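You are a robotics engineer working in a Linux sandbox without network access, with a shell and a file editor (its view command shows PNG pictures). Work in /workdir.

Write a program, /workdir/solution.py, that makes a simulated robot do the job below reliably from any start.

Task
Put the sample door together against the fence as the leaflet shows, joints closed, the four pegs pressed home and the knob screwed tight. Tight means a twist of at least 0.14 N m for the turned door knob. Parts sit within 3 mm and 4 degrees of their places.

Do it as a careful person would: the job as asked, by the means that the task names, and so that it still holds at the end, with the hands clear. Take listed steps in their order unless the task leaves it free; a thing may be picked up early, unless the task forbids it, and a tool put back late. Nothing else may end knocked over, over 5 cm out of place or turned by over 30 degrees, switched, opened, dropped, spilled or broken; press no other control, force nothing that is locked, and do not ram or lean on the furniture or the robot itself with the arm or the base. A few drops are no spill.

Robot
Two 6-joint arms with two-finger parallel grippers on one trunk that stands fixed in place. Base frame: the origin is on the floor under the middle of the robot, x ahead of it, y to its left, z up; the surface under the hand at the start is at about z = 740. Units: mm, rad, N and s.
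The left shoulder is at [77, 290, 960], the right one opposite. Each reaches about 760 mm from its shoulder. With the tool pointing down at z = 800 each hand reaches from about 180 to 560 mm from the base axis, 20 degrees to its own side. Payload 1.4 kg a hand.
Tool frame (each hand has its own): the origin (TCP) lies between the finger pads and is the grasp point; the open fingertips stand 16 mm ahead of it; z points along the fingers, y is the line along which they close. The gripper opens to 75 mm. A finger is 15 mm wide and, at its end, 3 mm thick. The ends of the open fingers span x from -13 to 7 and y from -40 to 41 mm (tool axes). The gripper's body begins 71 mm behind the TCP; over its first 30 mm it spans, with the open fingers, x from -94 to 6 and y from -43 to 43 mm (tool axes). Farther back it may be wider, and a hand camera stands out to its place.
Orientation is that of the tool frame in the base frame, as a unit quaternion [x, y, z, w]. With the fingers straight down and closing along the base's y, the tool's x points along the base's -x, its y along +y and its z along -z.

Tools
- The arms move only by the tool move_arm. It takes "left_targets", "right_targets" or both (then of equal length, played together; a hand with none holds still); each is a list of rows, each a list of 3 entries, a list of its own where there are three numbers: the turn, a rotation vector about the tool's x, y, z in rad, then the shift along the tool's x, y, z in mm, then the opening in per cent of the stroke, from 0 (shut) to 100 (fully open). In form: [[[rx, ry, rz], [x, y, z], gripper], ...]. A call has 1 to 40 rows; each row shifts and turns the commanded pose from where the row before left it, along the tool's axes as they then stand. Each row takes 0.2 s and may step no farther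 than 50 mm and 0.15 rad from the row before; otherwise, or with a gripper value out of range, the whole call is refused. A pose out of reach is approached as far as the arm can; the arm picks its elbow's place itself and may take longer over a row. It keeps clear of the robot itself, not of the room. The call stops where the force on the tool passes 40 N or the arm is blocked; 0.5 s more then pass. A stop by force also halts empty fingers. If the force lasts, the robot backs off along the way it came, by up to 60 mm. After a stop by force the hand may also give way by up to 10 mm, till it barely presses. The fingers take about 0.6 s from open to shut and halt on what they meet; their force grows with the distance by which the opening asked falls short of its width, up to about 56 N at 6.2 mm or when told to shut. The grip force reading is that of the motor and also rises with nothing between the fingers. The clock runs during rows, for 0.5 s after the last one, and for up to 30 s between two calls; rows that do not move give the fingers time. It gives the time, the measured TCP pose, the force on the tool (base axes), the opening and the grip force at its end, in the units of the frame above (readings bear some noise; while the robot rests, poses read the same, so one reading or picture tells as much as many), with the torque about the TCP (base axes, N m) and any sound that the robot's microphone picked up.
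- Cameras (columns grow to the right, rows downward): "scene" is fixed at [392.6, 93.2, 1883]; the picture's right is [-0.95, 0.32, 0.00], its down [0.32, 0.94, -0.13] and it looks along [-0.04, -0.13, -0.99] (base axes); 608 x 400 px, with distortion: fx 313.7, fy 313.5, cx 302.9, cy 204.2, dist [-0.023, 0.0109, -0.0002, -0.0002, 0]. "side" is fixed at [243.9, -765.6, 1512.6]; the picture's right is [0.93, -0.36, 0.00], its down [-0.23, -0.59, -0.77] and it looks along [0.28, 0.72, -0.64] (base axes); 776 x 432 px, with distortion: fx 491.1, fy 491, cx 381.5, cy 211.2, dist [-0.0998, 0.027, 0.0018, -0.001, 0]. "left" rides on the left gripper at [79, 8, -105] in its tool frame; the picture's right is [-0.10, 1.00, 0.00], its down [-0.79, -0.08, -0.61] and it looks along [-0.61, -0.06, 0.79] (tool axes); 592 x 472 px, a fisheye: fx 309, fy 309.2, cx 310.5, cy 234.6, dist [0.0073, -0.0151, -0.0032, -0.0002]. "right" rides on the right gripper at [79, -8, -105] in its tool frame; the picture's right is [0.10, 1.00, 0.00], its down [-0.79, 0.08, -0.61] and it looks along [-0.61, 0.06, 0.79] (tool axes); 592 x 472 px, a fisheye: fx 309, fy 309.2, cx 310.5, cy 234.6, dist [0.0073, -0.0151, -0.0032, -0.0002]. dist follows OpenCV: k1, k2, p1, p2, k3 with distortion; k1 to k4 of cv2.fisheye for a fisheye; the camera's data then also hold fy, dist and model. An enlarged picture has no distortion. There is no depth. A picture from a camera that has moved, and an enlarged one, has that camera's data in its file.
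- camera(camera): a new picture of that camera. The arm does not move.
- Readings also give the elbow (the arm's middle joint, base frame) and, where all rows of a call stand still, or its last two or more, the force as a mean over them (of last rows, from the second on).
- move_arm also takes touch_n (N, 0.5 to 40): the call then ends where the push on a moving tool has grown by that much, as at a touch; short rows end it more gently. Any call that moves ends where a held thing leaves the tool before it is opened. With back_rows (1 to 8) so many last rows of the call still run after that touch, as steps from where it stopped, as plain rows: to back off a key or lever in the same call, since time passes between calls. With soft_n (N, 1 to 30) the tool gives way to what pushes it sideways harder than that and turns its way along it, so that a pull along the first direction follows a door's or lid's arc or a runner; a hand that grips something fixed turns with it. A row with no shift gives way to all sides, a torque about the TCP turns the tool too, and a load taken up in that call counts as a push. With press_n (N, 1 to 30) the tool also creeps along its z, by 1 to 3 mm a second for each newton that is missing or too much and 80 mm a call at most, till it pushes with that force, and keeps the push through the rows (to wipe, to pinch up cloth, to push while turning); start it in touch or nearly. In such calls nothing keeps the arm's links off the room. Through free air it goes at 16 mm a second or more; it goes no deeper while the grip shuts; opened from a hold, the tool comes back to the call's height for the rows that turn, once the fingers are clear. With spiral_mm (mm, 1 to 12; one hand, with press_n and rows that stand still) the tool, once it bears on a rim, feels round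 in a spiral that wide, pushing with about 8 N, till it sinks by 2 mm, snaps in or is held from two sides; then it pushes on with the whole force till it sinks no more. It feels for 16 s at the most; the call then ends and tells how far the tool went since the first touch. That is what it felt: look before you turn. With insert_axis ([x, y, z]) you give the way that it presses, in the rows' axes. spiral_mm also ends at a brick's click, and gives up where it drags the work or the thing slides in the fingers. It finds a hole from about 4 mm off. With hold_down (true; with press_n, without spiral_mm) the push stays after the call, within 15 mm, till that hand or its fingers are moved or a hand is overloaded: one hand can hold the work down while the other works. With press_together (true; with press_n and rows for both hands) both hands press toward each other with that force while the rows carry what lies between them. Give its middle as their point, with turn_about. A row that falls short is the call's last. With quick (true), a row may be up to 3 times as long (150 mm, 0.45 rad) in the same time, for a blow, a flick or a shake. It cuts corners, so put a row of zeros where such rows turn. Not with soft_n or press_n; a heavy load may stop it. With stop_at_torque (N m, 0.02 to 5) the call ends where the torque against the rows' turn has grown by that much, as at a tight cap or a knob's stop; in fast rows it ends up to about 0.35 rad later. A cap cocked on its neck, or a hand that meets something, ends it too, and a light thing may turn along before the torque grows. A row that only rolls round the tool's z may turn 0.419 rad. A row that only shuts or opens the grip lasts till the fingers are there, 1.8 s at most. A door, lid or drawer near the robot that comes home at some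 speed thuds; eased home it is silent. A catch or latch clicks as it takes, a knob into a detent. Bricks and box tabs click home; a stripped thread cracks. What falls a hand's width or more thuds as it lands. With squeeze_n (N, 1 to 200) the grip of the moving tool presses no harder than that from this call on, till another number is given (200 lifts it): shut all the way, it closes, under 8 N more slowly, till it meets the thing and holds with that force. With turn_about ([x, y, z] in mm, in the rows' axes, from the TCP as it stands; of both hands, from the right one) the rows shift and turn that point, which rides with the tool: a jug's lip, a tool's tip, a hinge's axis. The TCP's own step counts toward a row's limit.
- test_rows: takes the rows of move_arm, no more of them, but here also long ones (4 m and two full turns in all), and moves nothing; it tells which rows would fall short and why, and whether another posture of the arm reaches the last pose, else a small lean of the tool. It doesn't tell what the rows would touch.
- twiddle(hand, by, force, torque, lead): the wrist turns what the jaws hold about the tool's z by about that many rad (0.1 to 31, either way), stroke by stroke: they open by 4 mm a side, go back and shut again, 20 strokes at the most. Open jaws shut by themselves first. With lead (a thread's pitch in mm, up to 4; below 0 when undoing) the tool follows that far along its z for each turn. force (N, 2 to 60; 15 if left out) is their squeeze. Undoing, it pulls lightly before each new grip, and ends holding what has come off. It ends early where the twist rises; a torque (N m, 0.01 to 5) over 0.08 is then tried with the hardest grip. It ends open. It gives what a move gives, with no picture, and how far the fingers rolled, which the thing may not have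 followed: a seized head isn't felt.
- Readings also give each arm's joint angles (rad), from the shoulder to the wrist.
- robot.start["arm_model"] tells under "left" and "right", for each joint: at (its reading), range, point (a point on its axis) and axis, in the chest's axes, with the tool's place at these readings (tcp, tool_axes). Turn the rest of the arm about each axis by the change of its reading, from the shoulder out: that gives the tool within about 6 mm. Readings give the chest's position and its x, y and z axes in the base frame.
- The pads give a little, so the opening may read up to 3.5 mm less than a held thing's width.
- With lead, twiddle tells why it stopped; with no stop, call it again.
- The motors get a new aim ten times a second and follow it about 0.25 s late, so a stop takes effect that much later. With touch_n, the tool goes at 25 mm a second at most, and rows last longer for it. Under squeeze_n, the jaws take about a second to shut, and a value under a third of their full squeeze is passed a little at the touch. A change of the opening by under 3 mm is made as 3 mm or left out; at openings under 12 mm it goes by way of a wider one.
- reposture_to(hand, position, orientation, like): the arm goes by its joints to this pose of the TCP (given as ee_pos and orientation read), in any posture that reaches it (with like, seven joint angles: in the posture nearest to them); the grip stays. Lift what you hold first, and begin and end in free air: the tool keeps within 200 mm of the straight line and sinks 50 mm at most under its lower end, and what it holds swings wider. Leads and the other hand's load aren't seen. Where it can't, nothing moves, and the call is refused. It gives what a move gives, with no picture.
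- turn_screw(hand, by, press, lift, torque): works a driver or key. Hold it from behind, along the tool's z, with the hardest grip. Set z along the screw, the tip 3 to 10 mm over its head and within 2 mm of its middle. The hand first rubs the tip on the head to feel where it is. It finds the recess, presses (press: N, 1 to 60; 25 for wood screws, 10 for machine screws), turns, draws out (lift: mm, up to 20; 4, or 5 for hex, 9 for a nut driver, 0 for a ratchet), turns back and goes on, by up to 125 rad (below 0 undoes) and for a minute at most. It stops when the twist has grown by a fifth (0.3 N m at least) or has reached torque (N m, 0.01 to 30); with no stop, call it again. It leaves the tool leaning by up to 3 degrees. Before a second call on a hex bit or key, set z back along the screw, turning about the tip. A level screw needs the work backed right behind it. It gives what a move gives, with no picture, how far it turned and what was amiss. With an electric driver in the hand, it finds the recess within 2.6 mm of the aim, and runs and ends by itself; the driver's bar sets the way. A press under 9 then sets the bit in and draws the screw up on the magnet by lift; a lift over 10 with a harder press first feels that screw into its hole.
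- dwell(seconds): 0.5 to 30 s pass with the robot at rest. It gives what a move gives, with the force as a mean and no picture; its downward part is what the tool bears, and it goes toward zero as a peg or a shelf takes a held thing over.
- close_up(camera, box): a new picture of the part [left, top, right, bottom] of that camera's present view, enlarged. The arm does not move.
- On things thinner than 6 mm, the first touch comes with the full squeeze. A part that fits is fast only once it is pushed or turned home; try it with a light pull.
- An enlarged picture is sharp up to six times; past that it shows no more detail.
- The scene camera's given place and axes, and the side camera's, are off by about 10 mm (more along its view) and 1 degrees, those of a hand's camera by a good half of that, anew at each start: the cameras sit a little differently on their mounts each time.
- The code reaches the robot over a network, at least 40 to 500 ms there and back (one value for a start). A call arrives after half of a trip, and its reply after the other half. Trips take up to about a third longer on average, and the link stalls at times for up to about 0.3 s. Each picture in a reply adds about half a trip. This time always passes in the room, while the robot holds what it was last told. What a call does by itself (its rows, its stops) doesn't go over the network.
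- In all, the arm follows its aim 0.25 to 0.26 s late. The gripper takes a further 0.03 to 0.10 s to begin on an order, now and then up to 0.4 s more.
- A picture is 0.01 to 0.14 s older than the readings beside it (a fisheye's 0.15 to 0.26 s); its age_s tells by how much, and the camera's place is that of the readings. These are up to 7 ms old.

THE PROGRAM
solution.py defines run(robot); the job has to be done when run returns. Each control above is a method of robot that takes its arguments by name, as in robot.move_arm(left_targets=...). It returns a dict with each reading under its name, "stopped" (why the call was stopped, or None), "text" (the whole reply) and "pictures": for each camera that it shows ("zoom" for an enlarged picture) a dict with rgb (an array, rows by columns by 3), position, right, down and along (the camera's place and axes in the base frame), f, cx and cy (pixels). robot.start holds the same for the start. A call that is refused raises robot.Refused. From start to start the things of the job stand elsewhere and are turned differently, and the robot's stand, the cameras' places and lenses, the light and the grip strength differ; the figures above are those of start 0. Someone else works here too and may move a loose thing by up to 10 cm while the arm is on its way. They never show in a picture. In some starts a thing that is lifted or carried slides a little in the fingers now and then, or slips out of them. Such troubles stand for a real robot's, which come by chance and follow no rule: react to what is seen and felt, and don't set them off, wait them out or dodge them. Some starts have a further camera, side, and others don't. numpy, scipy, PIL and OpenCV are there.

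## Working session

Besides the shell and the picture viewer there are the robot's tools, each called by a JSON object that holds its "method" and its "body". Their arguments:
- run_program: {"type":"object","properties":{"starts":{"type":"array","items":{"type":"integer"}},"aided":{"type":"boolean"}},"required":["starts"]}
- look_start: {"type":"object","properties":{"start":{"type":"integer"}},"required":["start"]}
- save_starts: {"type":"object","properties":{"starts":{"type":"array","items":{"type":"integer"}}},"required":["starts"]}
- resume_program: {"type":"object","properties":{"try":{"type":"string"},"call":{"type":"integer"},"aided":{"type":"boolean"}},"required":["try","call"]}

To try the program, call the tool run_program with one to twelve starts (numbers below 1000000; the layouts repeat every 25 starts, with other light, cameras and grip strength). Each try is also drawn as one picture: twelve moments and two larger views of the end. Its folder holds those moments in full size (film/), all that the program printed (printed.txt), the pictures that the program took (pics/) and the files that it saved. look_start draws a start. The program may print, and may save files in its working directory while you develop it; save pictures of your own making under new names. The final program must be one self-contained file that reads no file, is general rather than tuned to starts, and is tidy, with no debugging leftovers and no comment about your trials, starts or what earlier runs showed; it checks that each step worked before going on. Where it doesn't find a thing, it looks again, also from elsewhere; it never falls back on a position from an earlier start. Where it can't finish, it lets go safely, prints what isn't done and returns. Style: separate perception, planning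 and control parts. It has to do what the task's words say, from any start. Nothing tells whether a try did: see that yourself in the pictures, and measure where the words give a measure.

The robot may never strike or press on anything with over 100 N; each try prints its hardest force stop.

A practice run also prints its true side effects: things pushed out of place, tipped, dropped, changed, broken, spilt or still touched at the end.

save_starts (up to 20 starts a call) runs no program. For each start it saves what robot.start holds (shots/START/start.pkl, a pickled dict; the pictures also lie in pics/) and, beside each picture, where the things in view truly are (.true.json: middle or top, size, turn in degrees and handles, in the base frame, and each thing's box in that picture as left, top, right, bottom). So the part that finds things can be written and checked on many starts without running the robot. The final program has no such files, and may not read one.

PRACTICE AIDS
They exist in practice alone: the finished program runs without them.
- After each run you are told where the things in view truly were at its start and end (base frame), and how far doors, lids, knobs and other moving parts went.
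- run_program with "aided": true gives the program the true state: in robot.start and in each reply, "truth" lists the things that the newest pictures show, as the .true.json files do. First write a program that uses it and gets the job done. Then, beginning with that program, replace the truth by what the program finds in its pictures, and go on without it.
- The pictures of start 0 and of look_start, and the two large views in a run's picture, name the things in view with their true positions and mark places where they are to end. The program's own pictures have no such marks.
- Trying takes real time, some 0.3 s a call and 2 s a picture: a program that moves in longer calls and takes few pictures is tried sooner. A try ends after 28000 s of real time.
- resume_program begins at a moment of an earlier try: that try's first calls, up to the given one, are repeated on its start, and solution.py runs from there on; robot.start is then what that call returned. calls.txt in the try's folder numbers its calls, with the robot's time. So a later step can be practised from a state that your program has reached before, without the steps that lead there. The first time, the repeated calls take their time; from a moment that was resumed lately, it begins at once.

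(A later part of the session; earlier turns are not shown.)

```bash
cd /workdir; cat src/35_search.py src/38_bench.py
```

```text
# ----------------------------------------------------------------------------
# Perception: finding things
# ----------------------------------------------------------------------------

LOOSE_PARTS = {"grooved stile": 1, "tongued stile": 1, "rail": 2, "board": 4, "knob": 1, "peg": 4}
SEARCH_HALF = KIT_HALF + (130, 150)
FOUND = 0.4
PLAIN = 0.6
RESTING_LEANS = {"peg": (0, 90), "knob": (0, 74, 90, 180)}


def level_doubt(shift, turn_deg):
    """The doubt of a thing that is known to stand squarely on something level."""
    return spread(shift, turn_deg, 0.05, 0.03)


def is_level(body):
    return body.doubt[3] < 0.01


def ground(bodies, points):
    """The height of whatever lies highest at these places."""
    sky = np.array([0, 0, 5e4])
    rays = unit(points.reshape(-1, 3) * (1, 1, 0) - sky)
    reach = cast(bodies, sky, rays)[0]
    return np.maximum(sky[2] + reach * rays[:, 2], -KIT_HEIGHT).reshape(points.shape[:-1])


def resting(kind, x, y, yaw, bodies):
    """How a flat part with its middle over (x, y) would lie on the kit, the table and these bodies."""
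    shape = SHAPES[kind]
    sole = shape.corners[shape.corners[:, 2] < 0.1]
    xs, ys = (np.linspace(low, high, int((high - low) / 6) + 2) for low, high in zip(sole.min(0)[:2], sole.max(0)[:2]))
    sole = np.array(box(xs, ys, (0,))) - (0, 0, THICKNESS / 2)
    rolls, pitches = np.radians(np.arange(-39, 40, 3)), np.radians(np.arange(-12, 12.1, 1.5))
    leans = [(a, b, 0) for a in rolls for b in pitches] if len(xs) > len(ys) else [(b, a, 0) for a in rolls for b in pitches]
    turns = rotation((0, 0, yaw)) @ rotation(leans)
    points = np.einsum("kij,nj->kni", turns, sole) + (x, y, 0)
    heights = (ground(bodies, points) - points[..., 2]).max(axis=1)
    best = np.argmin(heights + np.linalg.norm(leans, axis=1))
    place = pose((x, y, heights[best]), turns[best]) @ pose((0, 0, -THICKNESS / 2))
    near_edge = abs(np.max(np.abs((x, y)) - KIT_HALF)) < 6
    sure = lean_of(place) < 0.01 and not near_edge
    return Body(kind, place, level_doubt(3, 2) if sure else spread(4, 3, 4, 9))


def bring_to_rest(body, eye, bodies):
    """A picture hardly tells how far off a part is. One that leans is moved along the line of sight till it touches."""
    sight = body.middle - eye
    for _ in range(0 if is_level(body) else 2):
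        points = carry(body.pose, body.shape.points)
        heights = points[:, 2] - ground(bodies, points)
        clear = min(heights[points[:, 2].argmin()], np.percentile(heights, 5))
        body.pose = shifted(body.pose, *(sight / -sight[2] * np.clip(clear, -4, 4)))


def leaning_over(kind, lean):
    """The pose of a round part that rests on the mat with its middle over the origin and its top toward +x."""
    body = Body(kind, pose(turn=rotation((0, lean, 0))) @ pose(-SHAPES[kind].middle))
    return shifted(body.pose, z=-body.bottom)


def postures(kind, eye, spot, bodies):
    """The ways in which a round part may stand or lie if an eye sees its middle toward a spot. Upright comes first."""
    options = []
    for lean in np.radians(RESTING_LEANS[kind]):
        lying = math.sin(lean) > 0.5
        place, middle = leaning_over(kind, lean), spot
        for _ in range(2):
            floor = float(ground(bodies, middle))
            height = floor + carry(place, SHAPES[kind].middle)[2]
            middle = eye + (spot - eye) * (eye[2] - height) / (eye[2] - spot[2])
        options += [Body(kind, flat(*middle[:2], yaw, floor) @ place, level_doubt(3, 12 if lying else 0.01))
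                    for yaw in np.radians(np.arange(0, 360, 30) if lying else [0])]
    return options


def plan_view(views, bodies, material, height, cell):
    """A map from above of where the views show a material that none of the bodies accounts for."""
    xs, ys = (np.arange(-half, half, cell) for half in SEARCH_HALF)
    points = np.stack(np.meshgrid(xs, ys, [height], indexing="ij"), axis=-1).reshape(-1, 3)
    total, count = np.zeros(len(points)), np.full(len(points), 1e-6)
    for view in views:
        pixels = view.pixels(points)
        shown = np.flatnonzero(view.shows(pixels))
        belief = sample(view.belief[material], pixels[shown])
        likely = belief > 0.1
        eye = view.pose[:3, 3]
        met = cast(bodies + view.riders, eye, unit(points[shown[likely]] - eye))[2]
        belief[likely] *= ~np.isin(met, (material, BLACK))
        total[shown] += belief
        count[shown] += 1
    return (total / count).reshape(len(xs), len(ys)).astype(np.float32)


def stencil(shape, place, cell, border):
    """Weights that take the mean over a shape's outline from above, less the mean of a border round it."""
    half = int((np.linalg.norm(shape.high - shape.low) / 2 + border) / cell) + 2
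    inside = np.zeros((2 * half + 1,) * 2, np.uint8)
    for solid in shape.solids:
        corners = (carry(place, solid.corners)[:, 1::-1] / cell + half) * 16
        cv2.fillConvexPoly(inside, cv2.convexHull(corners.round().astype(np.int32)), 1, shift=4)
    away = cv2.distanceTransform(1 - inside, cv2.DIST_L2, 3) * cell
    rim = (away > 0.3 * border) & (away <= border)
    return (inside / inside.sum() - rim / rim.sum()).astype(np.float32)


def peaks(chart, cell, shape, lying, yaws, border, count):
    """The best places (score, x, y, yaw) for a shape on a map."""
    scores = np.array([cv2.filter2D(chart, -1, stencil(shape, flat(0, 0, yaw) @ lying, cell, border),
                                    borderType=cv2.BORDER_CONSTANT) for yaw in yaws])
    best = scores.max(axis=0)
    found = []
    for _ in range(count):
        i, j = np.unravel_index(best.argmax(), best.shape)
        found.append((best[i, j], i * cell - SEARCH_HALF[0], j * cell - SEARCH_HALF[1], yaws[scores[:, i, j].argmax()]))
        cv2.circle(best, (int(j), int(i)), int(25 / cell), -1.0, -1)
    return found


def find_kit(picture, guess):
    """A view of the kit from a fixed camera, found from a guess of the kit's pose in the base frame."""
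    kit = Body("kit", np.eye(4))
    view = View(picture, inverse(guess) @ stated_pose(picture), np.diag(spread(20, 1.0) ** 2))
    view.balance([kit])
    chart = sum(plan_view([view], [], material, 0, 5) for material in (FELT, PINE, CEDAR))
    score, x, y, yaw = peaks(chart, 5, kit.shape, np.eye(4), np.radians(np.arange(-20, 21, 2)), 25, 1)[0]
    view.move(inverse(flat(x, y, yaw)) @ view.pose)
    view.balance([kit])
    view.covariance = about_origin(view.pose, np.diag(spread(6, 1.0, 12, 1.0) ** 2))
    Fit(view, [kit], [kit], {}, (5, 4, 3, 2))
    return view if score > 0.3 else None


def about_origin(place, covariance):
    """The covariance of a pose that rides on a frame with the given covariance."""
    lever = np.vstack([motion(place[None, :3, 3], np.zeros(3))[0], np.eye(6)[3:]])
    return lever @ covariance @ lever.T + FIXED_CAMERA


def examine(view, bodies, body):
    """Fit one body to a view whose camera is known. Tells how well it fits, from 0 to 1, and its edges' evidence."""
    everything = bodies + view.riders + [body] * (body not in bodies)
    fit = fit_alone(view, everything, body, body.pose)
    return fit.shares[body] * math.sqrt(standing_out(view, everything, body) or 0.0), fit.evidence[body]


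def clearest(views, point):
    return min(views, key=lambda view: np.max(np.abs(view.pixels(point) / view.size - 0.5)))


def reversed_body(body):
    """A flat part turned end for end in its place."""
    return Body(body.kind, body.pose @ flat(0, 0, math.pi), body.doubt)


def at_the_edge(x, y):
    """Which way is outward, for a flat part that may lean on the kit's edge; zero elsewhere."""
    return np.sign((x, y)) * (np.abs(np.abs((x, y)) - KIT_HALF - 12) < 24)


def layings(kind, x, y, yaw, bodies):
    """The ways in which a flat part may lie about a place: either way round, over the kit's edge or on other parts."""
    outward = at_the_edge(x, y)
    options = [resting(kind, *((x, y) + shift * outward), yaw, bodies[:1])
               for shift in (0, 5, -5, -10)[:4 if outward.any() else 1]]
    if any(overlap(options[0], other) for other in bodies[1:]):
        options.append(resting(kind, x, y, yaw, bodies))
    return options + [reversed_body(option) for option in options]


def guesses(views, bodies, kind, count):
    """Poses in which a missing thing may lie, by the outline of its colour."""
    shape = SHAPES[kind]
    material = shape.solids[0].material
    yaws = np.radians(np.arange(0, 180, 5))
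    if kind in FLAT_PARTS:
        chart = plan_view(views, bodies, material, THICKNESS - 4, 2.5)
        for score, x, y, yaw in peaks(chart, 2.5, shape, np.eye(4), yaws, 12, count):
            if score > 0.25:
                yield layings(kind, x, y, yaw, bodies)
        return
    chart = plan_view(views, bodies, material, shape.high[0], 1.5)
    for score, x, y, _ in peaks(chart, 1.5, shape, leaning_over(kind, math.pi / 2), yaws[::3], 8, count):
        if score > 0.2:
            spot = np.array([x, y, shape.high[0]])
            yield postures(kind, clearest(views, spot).pose[:3, 3], spot, bodies)


def likeliest(view, bodies, options):
    """The score and the body of the option that a view bears out best. A round part that plainly stands does so."""
    rated = []
    for body in options:
        rated.append((*examine(view, bodies, body), body))
        if body.kind in ROUND_PARTS and not body.has_fallen and rated[-1][0] > PLAIN:
            return rated[-1][0], body
    least = 0.75 * max(score for score, _, _ in rated)
    score, _, body = max((rating for rating in rated if rating[0] >= least),
                         key=lambda rating: rating[1] * (1 if is_level(rating[2]) else 0.9))
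    bring_to_rest(body, view.pose[:3, 3], bodies)
    return score, body


def overlap(body, other):
    """Whether two bodies claim the same room."""
    if np.linalg.norm(body.middle - other.middle) < 6:
        return True
    core = body.middle + 0.6 * (carry(body.pose, body.shape.points) - body.middle)
    return depth_in(other, core).max() > 2


def search(views, bodies, kind, missing, ruled_out=()):
    """Find up to so many things of a kind that the bodies don't account for, but none where one was seen by mistake."""
    rated = [likeliest(clearest(views, options[0].middle), bodies, options)
             for options in guesses(views, bodies, kind, missing + 2 + len(ruled_out))
             if all(other.kind != kind or np.linalg.norm(other.middle - options[0].middle) > 20 for other in ruled_out)]
    found = []
    for score, body in sorted(rated, key=lambda pair: -pair[0]):
        if score > FOUND and not any(overlap(body, other) for other in found):
            found.append(body)
    return found[:missing]

# ----------------------------------------------------------------------------
# Perception: keeping track of the bench
# ----------------------------------------------------------------------------

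LIKELY_KIT = flat(485, -30, 0, TABLE_HEIGHT + KIT_HEIGHT)
LEAST_DOUBT = level_doubt(0.3, 0.12)
STILL_THERE = 0.28


class Trouble(Exception):
    """A step didn't work out."""


def on_sight_line(eye, seen, before):
    """A picture hardly tells how far off a small thing is. In the hand it stays put, or it slides along its axis."""
    sight, away = unit(seen[:3, 3] - eye), before[:3, 3] - eye
    distance = sight @ away
    if np.linalg.norm(distance * sight - away) > 1.6 and abs(sight @ before[:3, 2]) < 0.9:
        distance = np.linalg.lstsq(np.stack([sight, before[:3, 2]], axis=1), away, rcond=None)[0][0]
    return pose(eye + distance * sight, seen[:3, :3])


class Bench:
    """Where the kit and its parts are, as the cameras have shown them."""

    def __init__(self, robot):
        self.robot = robot
        self.kit = Body("kit", np.eye(4))
        self.parts = []
        self.built_in = set()
        self.ties = {}
        self.mistaken = []
        self.frame = LIKELY_KIT
        self.felt = {}
        self.stale = True

    @property
    def bodies(self):
        return [self.kit] + self.parts

    def others(self, *parts):
        return [body for body in self.bodies if body not in parts]

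    def of_kind(self, kind):
        return [part for part in self.parts if part.kind == kind]

    def missing(self, kind):
        return LOOSE_PARTS[kind] - len(self.of_kind(kind))

    def tie(self, part, host, place):
        """A part that sits fast on another is no longer judged by itself: it goes where its host goes."""
        self.built_in.add(part)
        self.ties[part] = host, inverse(host.pose) @ place
        self.move_tied()

    def move_tied(self):
        for part, (host, place) in self.ties.items():
            part.pose = host.pose @ place

    def unsettle(self):
        """After a push, any part of the door may have moved a little."""
        for part in self.parts:
            if abs(part.middle[1]) < 140:
                part.doubt = np.maximum(part.doubt, level_doubt(1.2, 1))

    def overview(self):
        """Enlarged views of the kit and the table round it from the scene camera."""
        picture = self.robot.camera(camera="scene")["pictures"]["scene"]
        whole = find_kit(picture, self.frame)
        if whole is None:
            raise Trouble("the kit board doesn't show in the scene camera")
        self.frame = stated_pose(picture) @ inverse(whole.pose)
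        views = []
        for y in (-310, 0, 310):
            corners = whole.pixels(np.array(box((-230, 190), (y - 190, y + 190), (0,)), float))
            limits = np.r_[np.maximum(corners.min(axis=0), 0), np.minimum(corners.max(axis=0), whole.size - 1)]
            picture = self.robot.close_up(camera="scene", box=[int(limit) for limit in limits])["pictures"]["zoom"]
            place = inverse(self.frame) @ stated_pose(picture)
            view = View(picture, place, about_origin(place, np.diag(spread(2, 0.2, 4, 0.3) ** 2)))
            view.balance([self.kit], whole.felt)
            Fit(view, self.bodies, [self.kit], {}, (5, 4, 3, 2))
            views.append(view)
        return views

    def survey(self):
        """With both hands empty and out of the way, check the known parts and find the missing ones."""
        views = self.overview()
        known, self.parts, unsure = self.parts, [], []
        holder = [Body("peg", flat(x, HOLDER_Y, 0, PEG_FOOT), level_doubt(0.5, 0.01)) for x in HOLDER_XS]
        for part in known or [Body("grooved stile", flat(FENCE_X - 19, 0), level_doubt(2, 1))] + holder:
            view, rest = clearest(views, part.middle), [self.kit] + [other for other in known if other is not part]
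            seen = Body(part.kind, part.pose, np.maximum(part.doubt, level_doubt(1.5, 1)))
            if part not in self.ties and examine(view, rest, seen)[0] > STILL_THERE:
                if np.linalg.norm(seen.middle - part.middle) > 2:
                    part.pose, part.doubt = seen.pose, seen.doubt
                self.parts.append(part)
            elif part in self.built_in:
                self.parts.append(part)
            elif (standing_out(view, rest + [part], part) or 0) > 0.4:
                unsure.append(part)
        self.move_tied()
        self.find_missing(views, self.mistaken)
        for part in unsure:
            if self.missing(part.kind) and not any(overlap(part, other) for other in self.parts):
                self.parts.append(part)
        self.stale = False

    def find_missing(self, views, ruled_out=()):
        for kind in LOOSE_PARTS:
            if self.missing(kind):
                self.parts += search(views, self.bodies, kind, self.missing(kind), ruled_out)

    def hand_view(self, arm):
        """A picture from a hand, set where the arm's calibration has it."""
        picture = arm.picture()
        if arm.mount is None:
            rough = View(picture, arm.tool @ arm.stated_mount, None)
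            rough.balance(self.bodies + hand_bodies(arm.tool, arm.opening))
            arm.mount = fit_mount(picture, arm.stated_mount, np.diag(spread(6, 0.4) ** 2), arm.opening, rough.felt)[0].pose
        camera, covariance = arm.calibration.expect(arm.joints, arm.play, arm.mount)
        view = View(picture, camera, covariance, hand_bodies(arm.tool, arm.opening))
        if arm.held:
            arm.held.pose = arm.tool @ arm.hold
            view.riders.append(arm.held)
        view.balance(self.bodies + view.riders, self.felt.get(arm.side))
        return view

    def align(self, view, unsure):
        """Fit a hand's camera, and the parts, to its picture."""
        bodies = self.bodies + view.riders
        wanted = [body for body in bodies if body.kind not in ("fingers", "palm") and body not in self.ties]
        priors = {item: item.pose for item in [view] + wanted}
        ahead = carry(view.pose, [[0, 0, 150]])
        if pixel_doubt(view, ahead, view.pose[:3, 3], view.covariance) > 5:
            place_camera(view, bodies)
            view.balance(bodies, view.felt)
            priors.update({rider: rider.pose for rider in view.riders})
        fit = Fit(view, bodies, wanted, priors)
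        for body in (body for body in unsure if body in wanted):
            alone = fit_alone(view, bodies, body, fit.priors[body])
            if alone.beats(fit, body):
                fit = Fit(view, bodies, wanted, fit.priors | {body: alone.priors[body]}, (4, 2.5, 2))
            body.pose = fit.poses[body]
        return fit

    def look(self, arm, *unsure):
        """Look through a hand's camera. This corrects the arm's calibration, the parts in view and the one held."""
        view = self.hand_view(arm)
        unsure = [*unsure, arm.held] if arm.held else unsure
        before = {body: body.pose for body in self.parts + view.riders}
        expected, covariance = view.pose, view.covariance
        for widening in (1, 3, 8):
            view.covariance = covariance * widening ** 2
            fit = self.align(view, unsure)
            if fit.share > 0.4:
                break
            view.pose = expected
            for body, place in before.items():
                body.pose = place
        else:
            raise Trouble(f"the kit doesn't show as expected in the {arm.side} camera")
        arm.calibration.learn(view.pose, fit.covariance)
        self.felt[arm.side] = view.felt
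        if arm.held:
            tool = view.pose @ inverse(arm.mount)
            if arm.held.kind in ROUND_PARTS and arm.held.doubt[2] > 1:
                arm.held.pose = on_sight_line(view.pose[:3, 3], arm.held.pose, tool @ arm.hold)
            arm.hold = inverse(tool) @ arm.held.pose
        for part in (part for part in self.parts if part not in self.ties):
            if fit.counts[part] > 100 and fit.shares[part] < 0.4:
                self.follow(view, part, fit.shares[part])
            elif fit.shares[part] > 0.3 and is_level(part):
                part.doubt = np.maximum(fit.doubts[part], LEAST_DOUBT)
            elif not is_level(part):
                bring_to_rest(part, view.pose[:3, 3], self.others(part))
        self.move_tied()
        return view, fit

    def follow(self, view, part, share):
        """Look near by for a part that fits badly where it was."""
        seen = Body(part.kind, part.pose, np.maximum(part.doubt, level_doubt(6, 3)))
        score = examine(view, self.others(part), seen)[0]
        if score > max(FOUND, share + 0.1):
            part.pose, part.doubt = seen.pose, np.maximum(part.doubt, level_doubt(1, 0.5))
        elif share < 0.2:
            self.stale = True

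    def inspect(self, arm, part):
        """Look at a part before touching it: is it there, and which way round? If not, is it near by?"""
        part.doubt = np.maximum(part.doubt, level_doubt(2, 1.5))
        view, _ = self.look(arm, part)
        others = self.others(part)
        options = [Body(part.kind, part.pose, np.maximum(part.doubt, level_doubt(2, 1.5)))]
        if part.kind in FLAT_PARTS:
            options.append(reversed_body(options[0]))
            if at_the_edge(*part.middle[:2]).any():
                options += layings(part.kind, *part.middle[:2], yaw_of(part.pose), others)
        elif part.bottom > ground(others, part.middle) - 2:
            options += postures(part.kind, view.pose[:3, 3], part.middle, others)
        score, seen = likeliest(view, others, options)
        if score < STILL_THERE:
            self.stale = True
            seen = next(iter(search([view], others, part.kind, 1)), None)
        if seen is None:
            if part.kind in ROUND_PARTS and part not in self.built_in:
                self.parts.remove(part)
                self.mistaken.append(part)
            self.built_in -= {part} - set(self.ties)
            raise Trouble(f"the {part.kind} isn't where it was")
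        if seen is not options[0]:
            part.pose, part.doubt = seen.pose, seen.doubt
```

```bash
cd /workdir; cat src/40_planning.py
```

```text
# ----------------------------------------------------------------------------
# Planning: grips
# ----------------------------------------------------------------------------

DOWN = np.diag([-1.0, 1.0, -1.0])
FINGERTIP = 16.0
STROKE = 75.0
TRAVEL_HEIGHT = 50.0
FINGER_ROOM = 8.0
JOINT_ROOM = 0.06
LAYING_ROOM = 2.0
TURNING_TILT = 11
HAND = Shape([Solid(box((-94, 6), both(43), (-71, -101)), BLACK), Solid(box((60, 100), both(30), (-90, -125)), BLACK)],
             step=8)
SPINS = [flat(0, 0, angle) for angle in np.radians(np.arange(0, 360, 15))]


def pointing(x, y, z, yaw, tilt):
    """A tool pose with the fingertips over (x, y) and z above the ground, swung forward by tilt."""
    turn = rotation((0, 0, yaw)) @ rotation((0, -tilt, 0)) @ DOWN
    return pose((x, y, z + 6.5 * abs(math.sin(tilt))), turn) @ pose((0, 0, -FINGERTIP))


def raised(place, height):
    return shifted(place, z=height)


def facing(place, yaw):
    """A level pose at the same point."""
    return flat(*place[:2, 3], yaw, place[2, 3])


def levelled(place):
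    """A flat part's pose, tipped level about its middle."""
    middle = carry(place, (0, 0, THICKNESS / 2))
    return flat(*middle[:2], yaw_of(place), middle[2] - THICKNESS / 2)


def clamped(kind, hold):
    """How a part lies in the hand once the pads have shut on it: square to them and midway between."""
    if kind in FLAT_PARTS or abs(hold[1, 2]) > 0.7:
        axis = hold[:3, np.abs(hold[1, :2]).argmax() if kind in FLAT_PARTS else 2]
        turn = rotation(np.cross(axis * np.sign(axis[1]), (0, 1, 0)))
    else:
        turn = rotation(np.cross(hold[:3, 2], unit(hold[:3, 2] * (1, 0, 1))))
    middle = SHAPES[kind].middle
    return pose(carry(hold, middle) * (1, 0, 1), turn @ hold[:3, :3]) @ pose(-middle)


class Grip:
    """A way to hold or push a part: the tool's pose in the part's frame, the opening to come with and a cost."""

    def __init__(self, tool, width, cost, room=FINGER_ROOM):
        self.tool = tool
        self.width = width
        self.opening = width + 2 * room
        self.cost = cost


@functools.lru_cache(maxsize=None)
def flat_grips(kind, offsets=(0, -25, 25, -50, 50), tilts=(0, 10, 20, 30, 40), height=3, room=FINGER_ROOM):
    """Grips across a flat part, along its length and with the hand leaning along it."""
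    shape = SHAPES[kind]
    size = shape.high - shape.low
    along = 0.0 if size[0] > size[1] else math.pi / 2
    return [Grip(flat(*shape.middle[:2], yaw) @ pointing(offset + 7 * math.tan(tilt), 0, height, 0, tilt),
                 size[:2].min(), (offset / 45) ** 2 + 2 * (tilt - 0.1) ** 2 + (height - 3 + FINGER_ROOM - room) / 3, room)
            for yaw, offset, tilt in itertools.product((along, along + math.pi), offsets, np.radians(tilts))]


def awkward_grips(part):
    """Shallow and narrow grips for a flat part that is hemmed in, rolled with it if it leans."""
    tipped = inverse(levelled(part.pose)) @ part.pose
    grips = []
    for share in (0,) if is_level(part) else (0, 0.5, 1):
        for height, room in itertools.product((3, 6, 9), (8, 5, 3.5)):
            for grip in flat_grips(part.kind, (0, -35, 35, -65, 65), (0, 20, 35), height, room):
                tool = blend(pose((0, 0, 9)), tipped @ pose((0, 0, 9)), share) @ pose((0, 0, -9)) @ grip.tool
                section = carry(inverse(tool) @ tipped, part.shape.points)
                section = section[np.abs(section[:, 0]) < 12]
                across = section[section[:, 2] < FINGERTIP - 2, 1]
                if len(across) and np.ptp(across) > np.ptp(section[:, 1]) - 6:
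                    centred = tool @ pose((0, (section[:, 1].max() + section[:, 1].min()) / 2, 0))
                    grips.append(Grip(centred, np.ptp(section[:, 1]), grip.cost + 2 * lean_of(tipped) * (1 - share), room))
    return grips


def pinching(x, z, tilt, floor=0.0):
    """A tool pose with the pads on a point in the plane y = 0, as far as the floor allows."""
    height = max(z - 8.5 * math.cos(tilt) - 6.5 * abs(math.sin(tilt)), floor + 1.6)
    return pointing(x + 8.5 * math.sin(tilt), 0, height, 0, tilt)


@functools.lru_cache(maxsize=None)
def round_grips(kind, tilts):
    """Grips on the top of a peg, which leave its foot free to enter a hole, or round the head of the knob."""
    grips = []
    for yaw, tilt in itertools.product(np.radians((0, -30, 30, -60, 60, -90, 90)), np.radians(tilts)):
        tool = pointing(2.3 - 6.1 * math.cos(tilt), 0, 21, 0, tilt) if kind == "peg" else pinching(0, KNOB_HEAD, tilt)
        grips.append(Grip(flat(0, 0, yaw) @ tool, 8 if kind == "peg" else 31, yaw ** 2 + tilt ** 2))
    return grips


def fallen_grips(part, resting):
    """Grips on a round part that has fallen over, in which it can be put on the mat in a resting pose.

    They go across it, with the hand leaning along it, or on its ends; on the neck of a knob that is upside down.
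    """
    axis, size = part.pose[:3, 2], part.shape.high - part.shape.low
    along = math.atan2(axis[1], axis[0])
    if axis[2] < -0.9:
        ways = [(1, 22, yaw, 0) for yaw in np.radians(np.arange(0, 360, 30))]
    else:
        ways = [(size[2] - 7.5, size[0], along + math.pi, 0), (size[2] - 7.5, size[0], along, 3)]
        ways += [(size[2] / 2, size[2], along + turn, 0.5) for turn in both(math.pi / 2)]
    tilts = np.radians((-43, -39, -35, -20, 0, 20, 35, 40, 42, 44, 47, 50))
    grips = []
    for (height, width, yaw, cost), tilt, (shift, room) in itertools.product(ways, tilts, ((0, 8), (0, 4), (-4.5, 8), (4.5, 8))):
        x, y, z = carry(part.pose, (0, 0, height))
        tool = inverse(part.pose) @ flat(x, y, yaw) @ pinching(shift, z, tilt, part.bottom)
        if any(hand_fits(raised(resting, -KIT_HEIGHT) @ spin @ tool, width + 2 * room, []) for spin in SPINS):
            grips.append(Grip(tool, width, cost + 3 * tilt ** 2 + abs(shift) / 4 + (FINGER_ROOM - room) / 4, room))
    return grips


def on_its_side(kind):
    """The pose in which a round part is laid down, with a little room under it for the fingertips."""
    return raised(leaning_over(kind, math.pi / 2), LAYING_ROOM)


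def usual_grips(kind):
    return flat_grips(kind) if kind in FLAT_PARTS else round_grips(kind, (0, TURNING_TILT, 20, 28, 35))


@functools.lru_cache(maxsize=None)
def pushers(kind, side, along=0):
    """Ways to set the fingers against a flat part's +x or -x side: nearly shut on a rail's tenon, else wide open."""
    part = Body(kind, np.eye(4))
    aside, opening, tilts = (1, 12.0, (28, 35, 42)) if kind == "rail" else (along, STROKE, (15, 20, 25, 32, 40))
    grips = []
    for yaw, tilt in itertools.product((0, math.pi), np.radians(tilts)):
        tool = pointing(side * (part.shape.high[0] + 30), aside, 4.5, yaw, tilt)
        fingers = carry(tool, finger_shape(opening).points)
        fingers = fingers[fingers[:, 2] < THICKNESS]
        way = next(way for way in np.arange(0, 60, 0.25) if depth_in(part, fingers - (side * way, 0, 0)).max() > 0)
        grips.append(Grip(shifted(tool, x=-side * way), opening, 3 * (tilt - 0.55) ** 2, room=0))
    return grips


@functools.lru_cache(maxsize=None)
def tenon_grips(side):
    """Ways to take the tenon at a rail's +x or -x end between the fingertips."""
    return [Grip(pointing(side * 91, 1, 4, math.pi * (side > 0), tilt), 24, 3 * (tilt - 0.45) ** 2, room=13)
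            for tilt in np.radians((20, 27, 35))]


# ----------------------------------------------------------------------------
# Planning: which hand, which grip and by way of where
# ----------------------------------------------------------------------------

LANE = Body("lane", np.eye(4), shape=Shape([Solid(box((-165, FENCE_X), both(142), (-20, 40)), UNKNOWN)], step=500))


def room(points, bodies):
    """At least how far points lie from all these bodies."""
    centre = points.mean(axis=0)
    reach = np.linalg.norm(points - centre, axis=1).max() + 15
    near = [body for body in bodies
            if np.linalg.norm(body.middle - centre) < reach + np.linalg.norm(body.shape.high - body.shape.low) / 2]
    return min([15.0, points[:, 2].min() + KIT_HEIGHT] + [-depth_in(body, points).max() for body in near])


def outline_of(kind, place):
    """Points round a part, at a height where they meet the other things on the mat."""
    return carry(place, SHAPES[kind].points[::5] * (1, 1, 0) + (0, 0, 13.5))


def hand_fits(tool, opening, bodies):
    fingers = carry(tool, finger_shape(float(round(opening))).points[::3])
    return room(fingers, bodies) > 1.5 and room(carry(tool, HAND.points), bodies) > 10


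def grip_frame(arm, kind, place):
    """The frame that a part's grips are given in: level for a flat part, facing the arm for a round one that stands."""
    if kind in FLAT_PARTS:
        return levelled(place)
    return facing(place, arm.calibration.bearing(place)) if lean_of(place) < 0.6 else place


def strain(arm, kind, grips, places):
    """For each grip and place, a cost that grows as the joints near their ends, there or above it."""
    tools = np.array([grip_frame(arm, kind, place) for place in places]) @ np.array([grip.tool for grip in grips])[:, None]
    high = tools.copy()
    high[..., 2, 3] += TRAVEL_HEIGHT
    margins = arm.calibration.margins(np.array([tools, high]).reshape(-1, 4, 4)).reshape(2, *tools.shape[:2]).min(axis=0)
    costs = np.where(margins > JOINT_ROOM, 0.1 / np.maximum(margins, JOINT_ROOM) ** 1.3, np.inf)
    return costs + np.array([[grip.cost] for grip in grips]) + 0.4 * arm.parked


class Planner:
    """Chooses hands, grips and places for what the bench shows."""

    def __init__(self, arms, bench):
        self.arms = arms
        self.bench = bench

    def way(self, part, grips, places, arms=None):
        """The arm and grip that serve best at all these poses of a part, with room for the fingers; None if none does."""
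        bodies = self.bench.others(part)
        rated = [(cost, arm, grip) for arm in (arms or self.arms) if grips
                 for cost, grip in zip(strain(arm, part.kind, grips, places).max(axis=1), grips) if cost < np.inf]
        for _, arm, grip in sorted(rated, key=lambda option: option[0]):
            if all(hand_fits(grip_frame(arm, part.kind, place) @ grip.tool, grip.opening, bodies) for place in places):
                return arm, grip
        return None

    def sweep(self, arm, knob, tool):
        """The headings between which a hand can turn a knob: its left and right ends."""
        yaws = arm.calibration.bearing(knob) + np.radians(np.arange(-130, 131, 5))
        margins = arm.calibration.margins(np.array([facing(knob, yaw) @ tool for yaw in yaws]))
        runs = [list(run) for good, run in itertools.groupby(range(len(yaws)), lambda i: margins[i] > 0.12) if good]
        longest = max(runs, key=len, default=[0])
        return yaws[longest[-1]], yaws[longest[0]]

    def free_places(self, part, aside, lying):
        """Poses in which a part rests on the mat with room all round it; aside means out of the door's way."""
        bodies = self.bench.others(part) + [LANE] * aside
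        yaws = np.radians((0, 90, 180, 270) if part.kind in FLAT_PARTS else (90, 135, 180, 225, 270) if lying else (0,))
        resting = on_its_side(part.kind) if lying else np.eye(4)
        places = []
        for x, y, yaw in itertools.product(range(-120, 101, 20), range(-390, 391, 30), yaws):
            points = outline_of(part.kind, flat(x, y, yaw))
            if np.all(np.abs(points[:, :2]) < KIT_HALF - 4 - 30 * lying) and room(points, bodies) > 13:
                places.append(flat(x, y, yaw) @ resting)
        return places

    def leg(self, kind, arms, grips, ends, places):
        """For each place, the least cost of carrying a part between it and the ends in one grip."""
        costs = [np.full(len(places), np.inf)]
        for arm in arms:
            at_ends = strain(arm, kind, grips, ends).max(axis=1) if ends else np.array([grip.cost for grip in grips])
            best = [index for index in np.argsort(at_ends)[:12 if ends else 24] if at_ends[index] < np.inf]
            if best:
                costs += list(np.maximum(strain(arm, kind, [grips[index] for index in best], places), at_ends[best, None]))
        return np.min(costs, axis=0)

    def stopover(self, part, goal, aside, holder=None, lying=False):
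        """Where to set a part down so that it can go on to its goal: the arm, the grip and the place; None if nowhere.

        A round part that is in the hand may be thought of as spun about its axis.
        """
        if holder:
            spins = SPINS if part.kind in ROUND_PARTS else SPINS[:1]
            tool = inverse(holder.hold)
            if part.kind in FLAT_PARTS:
                tool = raised(tool, max(0, 2 - carry(tool, finger_shape(STROKE).corners)[:, 2].min()))
            arms, grips, starts = [holder], [Grip(spin @ tool, holder.opening, 0) for spin in spins], []
        else:
            arms, grips, starts = self.arms, usual_grips(part.kind), [part.pose]
        places = self.free_places(part, aside, lying)
        if not places:
            return None
        total = self.leg(part.kind, arms, grips, starts, places)
        total += np.minimum(self.leg(part.kind, self.arms, goal.grips, goal.places, places), 50)
        total += [sum(np.linalg.norm(gap(place, end)[:3]) for end in (part.pose, *goal.places[:1])) / 600 for place in places]
        plans = []
        for index in np.argsort(total)[:60 if holder else 15]:
            way = self.way(part, grips, [*starts, places[index]], arms) if total[index] < np.inf else None
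            plans += [(*way, places[index])] if way else []
            about = [shifted(places[index], x, y, -LAYING_ROOM) for x in both(6) for y in both(6)]
            if way and (not lying or self.way(part, goal.grips, about)):
                return plans[-1]
        return next(iter(plans), None)

    def parking(self, arm, goal, aside):
        """Where to set down what a hand holds. A round part that it can't stand up is laid so that it can be next."""
        part = arm.held
        plan = self.stopover(part, goal, aside, arm) or (aside and self.stopover(part, goal, False, arm))
        if plan or part.kind in FLAT_PARTS:
            return plan
        righting = fallen_grips(Body(part.kind, leaning_over(part.kind, math.pi / 2)), np.eye(4))
        return self.stopover(part, Goal([], righting), True, arm, lying=True)

    def fetch(self, part, goal, aside=False):
        """How to pick a part up: the arm, the grip and whether that grip serves at the goal; None if it can't be done."""
        if part.has_fallen:
            way = (self.way(part, fallen_grips(part, np.eye(4)), [part.pose])
                   or self.way(part, fallen_grips(part, on_its_side(part.kind)), [part.pose]))
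            return way and (*way, False)
        if is_level(part):
            way = None if aside else self.way(part, goal.grips, [part.pose, *goal.places])
            if way:
                return *way, True
            way = self.stopover(part, goal, aside)
            if way:
                return *way[:2], False
        way = self.way(part, awkward_grips(part) if part.kind in FLAT_PARTS else usual_grips(part.kind), [part.pose])
        return way and (*way, False)

    def drag(self, part, goal):
        """Where to draw a board or stile that lies out of reach: its side to draw by and the place; None if nowhere."""
        side = 1 if part.pose[0, 0] > 0 else -1
        best = None
        for distance in range(20, 141, 20):
            place = part.pose @ flat(-side * distance, 0)
            points = outline_of(part.kind, place)
            if room(points, self.bench.others(part)) < 6 or points[:, 0].min() < -KIT_HALF[0]:
                break
            if self.way(part, flat_grips(part.kind), [place]):
                best = side, place
                if self.way(part, flat_grips(part.kind, tilts=(0, 10, 20, 30)), [shifted(place, x=20), *goal.places]):
                    break
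        return best


# ----------------------------------------------------------------------------
# Planning: the door
# ----------------------------------------------------------------------------

class Goal:
    """The poses in which a part has to be held, and the grips that will do for that."""

    def __init__(self, places, grips):
        self.places = places
        self.grips = grips


class Slot:
    """Where a flat part belongs. It is set down at the entry and pushed along x; at the mouth it meets the frame."""

    def __init__(self, name, kind, place, entry, mouth):
        self.name = name
        self.kind = kind
        self.place = place
        self.entry = shifted(place, x=entry - place[0, 3])
        self.mouth = mouth
        self.rear = -1 if place[0, 0] > 0 else 1
        self.goal = Goal([self.entry], flat_grips(kind))

    def lacking(self, part):
        """How far a part is short of its place."""
        return self.place[0, 3] - part.pose[0, 3]

    def has_on_track(self, part):
        off = gap(self.place, part.pose)
        return (part.kind == self.kind and is_level(part) and np.all(np.abs(off[1:]) < spread(10, 8, 3)[1:])
                and self.entry[0, 3] - 15 < part.pose[0, 3] < self.place[0, 3] + 6)


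SLOTS = [Slot("the grooved stile", "grooved stile", flat(112, 0), 76, 84),
         Slot("the right rail", "rail", flat(21, -111), -11, -3),
         Slot("the left rail", "rail", flat(21, 111, math.pi), -11, -3),
         *(Slot(f"board {number + 1}", "board", flat(75 - 36 * number, 0), -103, -62) for number in range(4)),
         Slot("the tongued stile", "tongued stile", flat(-70, 0), -112, -97)]
GROOVED, RAILS, BOARDS, TONGUED = SLOTS[0], SLOTS[1:3], SLOTS[3:7], SLOTS[7]
HOLES = [(slot, side) for slot in (GROOVED, TONGUED) for side in both(1)]


class Door:
    """Tells from the bench how far the door has got."""

    def __init__(self, bench):
        self.bench = bench
        self.pegged = None

    def filled(self):
        """The part in each slot, or on its way in, up to the first empty slot."""
        if self.pegged:
            return self.pegged
        parts = {}
        for slot in SLOTS:
            found = [part for part in self.bench.parts if slot.has_on_track(part) and part not in parts.values()]
            if not found:
                break
            parts[slot] = min(found, key=slot.lacking)
        return parts

    def loose(self):
        filled = self.filled()
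        placed = [*filled.values(), *self.bench.built_in]
        if TONGUED in filled:
            placed += [self.standing_at("peg", self.hole(slot, side, filled[slot])) for slot, side in HOLES]
            placed.append(self.standing_at("knob", self.stud(filled[TONGUED])))
        return [part for part in self.bench.parts if part not in placed]

    def strays(self):
        """Loose parts that are in the door's way, or that lean on another part. The highest come first."""
        def leaning(part):
            others = self.bench.others(part, self.bench.kit)
            return not is_level(part) and room(carry(part.pose, part.shape.points), others) < 2 < part.middle[2] - 9
        found = [part for part in self.loose() if leaning(part) or depth_in(LANE, carry(part.pose, part.shape.points)).max() > 0]
        return sorted(found, key=lambda part: -part.middle[2])

    def tenon(self, slot, part, end):
        """The middle of the tip of a rail's front (1) or rear (-1) tenon."""
        return carry(part.pose, (-end * slot.rear * 99, 1, THICKNESS / 2))

    def middle_line(self, slot):
        """The y along which a slot's part has to come in."""
        parts = self.filled()
        if slot in RAILS and GROOVED in parts:
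            return slot.place[1, 3] + parts[GROOVED].pose[1, 3]
        if slot is not GROOVED and all(rail in parts for rail in RAILS):
            return np.mean([self.tenon(rail, parts[rail], -1)[1] for rail in RAILS])
        return slot.place[1, 3]

    def entry(self, slot):
        return shifted(slot.entry, y=self.middle_line(slot) - slot.entry[1, 3])

    def home(self, slot, part):
        """Where to push a part: to its place, but along its own line as long as it is short of the mouth."""
        stile = self.filled().get(GROOVED)
        if slot is TONGUED:
            return shifted(slot.place, y=self.middle_line(slot) if part.pose[0, 3] < slot.mouth + 12 else part.pose[1, 3])
        return slot.place if slot is GROOVED or stile is None else shifted(slot.place, y=stile.pose[1, 3])

    def hole(self, slot, side, stile=None):
        """The top of a peg's hole, in a stile that is in its place unless it is given."""
        inset = HOLE_INSET if slot is TONGUED else -HOLE_INSET
        return pose(carry(stile.pose if stile else slot.place, (inset, side * HOLE_Y, THICKNESS)))

    def stud(self, stile=None):
        return pose(carry(stile.pose if stile else TONGUED.place, (0, 0, STUD_TOP)))

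    def standing_at(self, kind, place):
        """The peg that stands in a hole, or the knob on the stud; None if there is none."""
        for part in self.bench.of_kind(kind):
            off = part.pose[:3, 3] - place[:3, 3]
            if not part.has_fallen and np.linalg.norm(off[:2]) < 6 and off[2] < -2:
                return part
        return None


class Seeker:
    """Where a hole or the stud may truly lie, relative to where it is seen."""

    CAPTURE = 0.85

    def __init__(self):
        self.spots = np.array(list(itertools.product(np.arange(-3, 3.1, 0.25), repeat=2)))
        self.chances = np.exp(-0.5 * np.square(self.spots / 0.8).sum(axis=1))

    def caught(self, offsets, blur):
        return ndtr((self.CAPTURE - np.linalg.norm(self.spots - offsets[..., None, :], axis=-1)) / blur)

    def best(self):
        return self.spots[np.argmax(self.caught(self.spots, 0.5) @ self.chances)]

    def missed(self, offset):
        self.chances *= 1 - 0.9 * self.caught(offset, 0.25)
```

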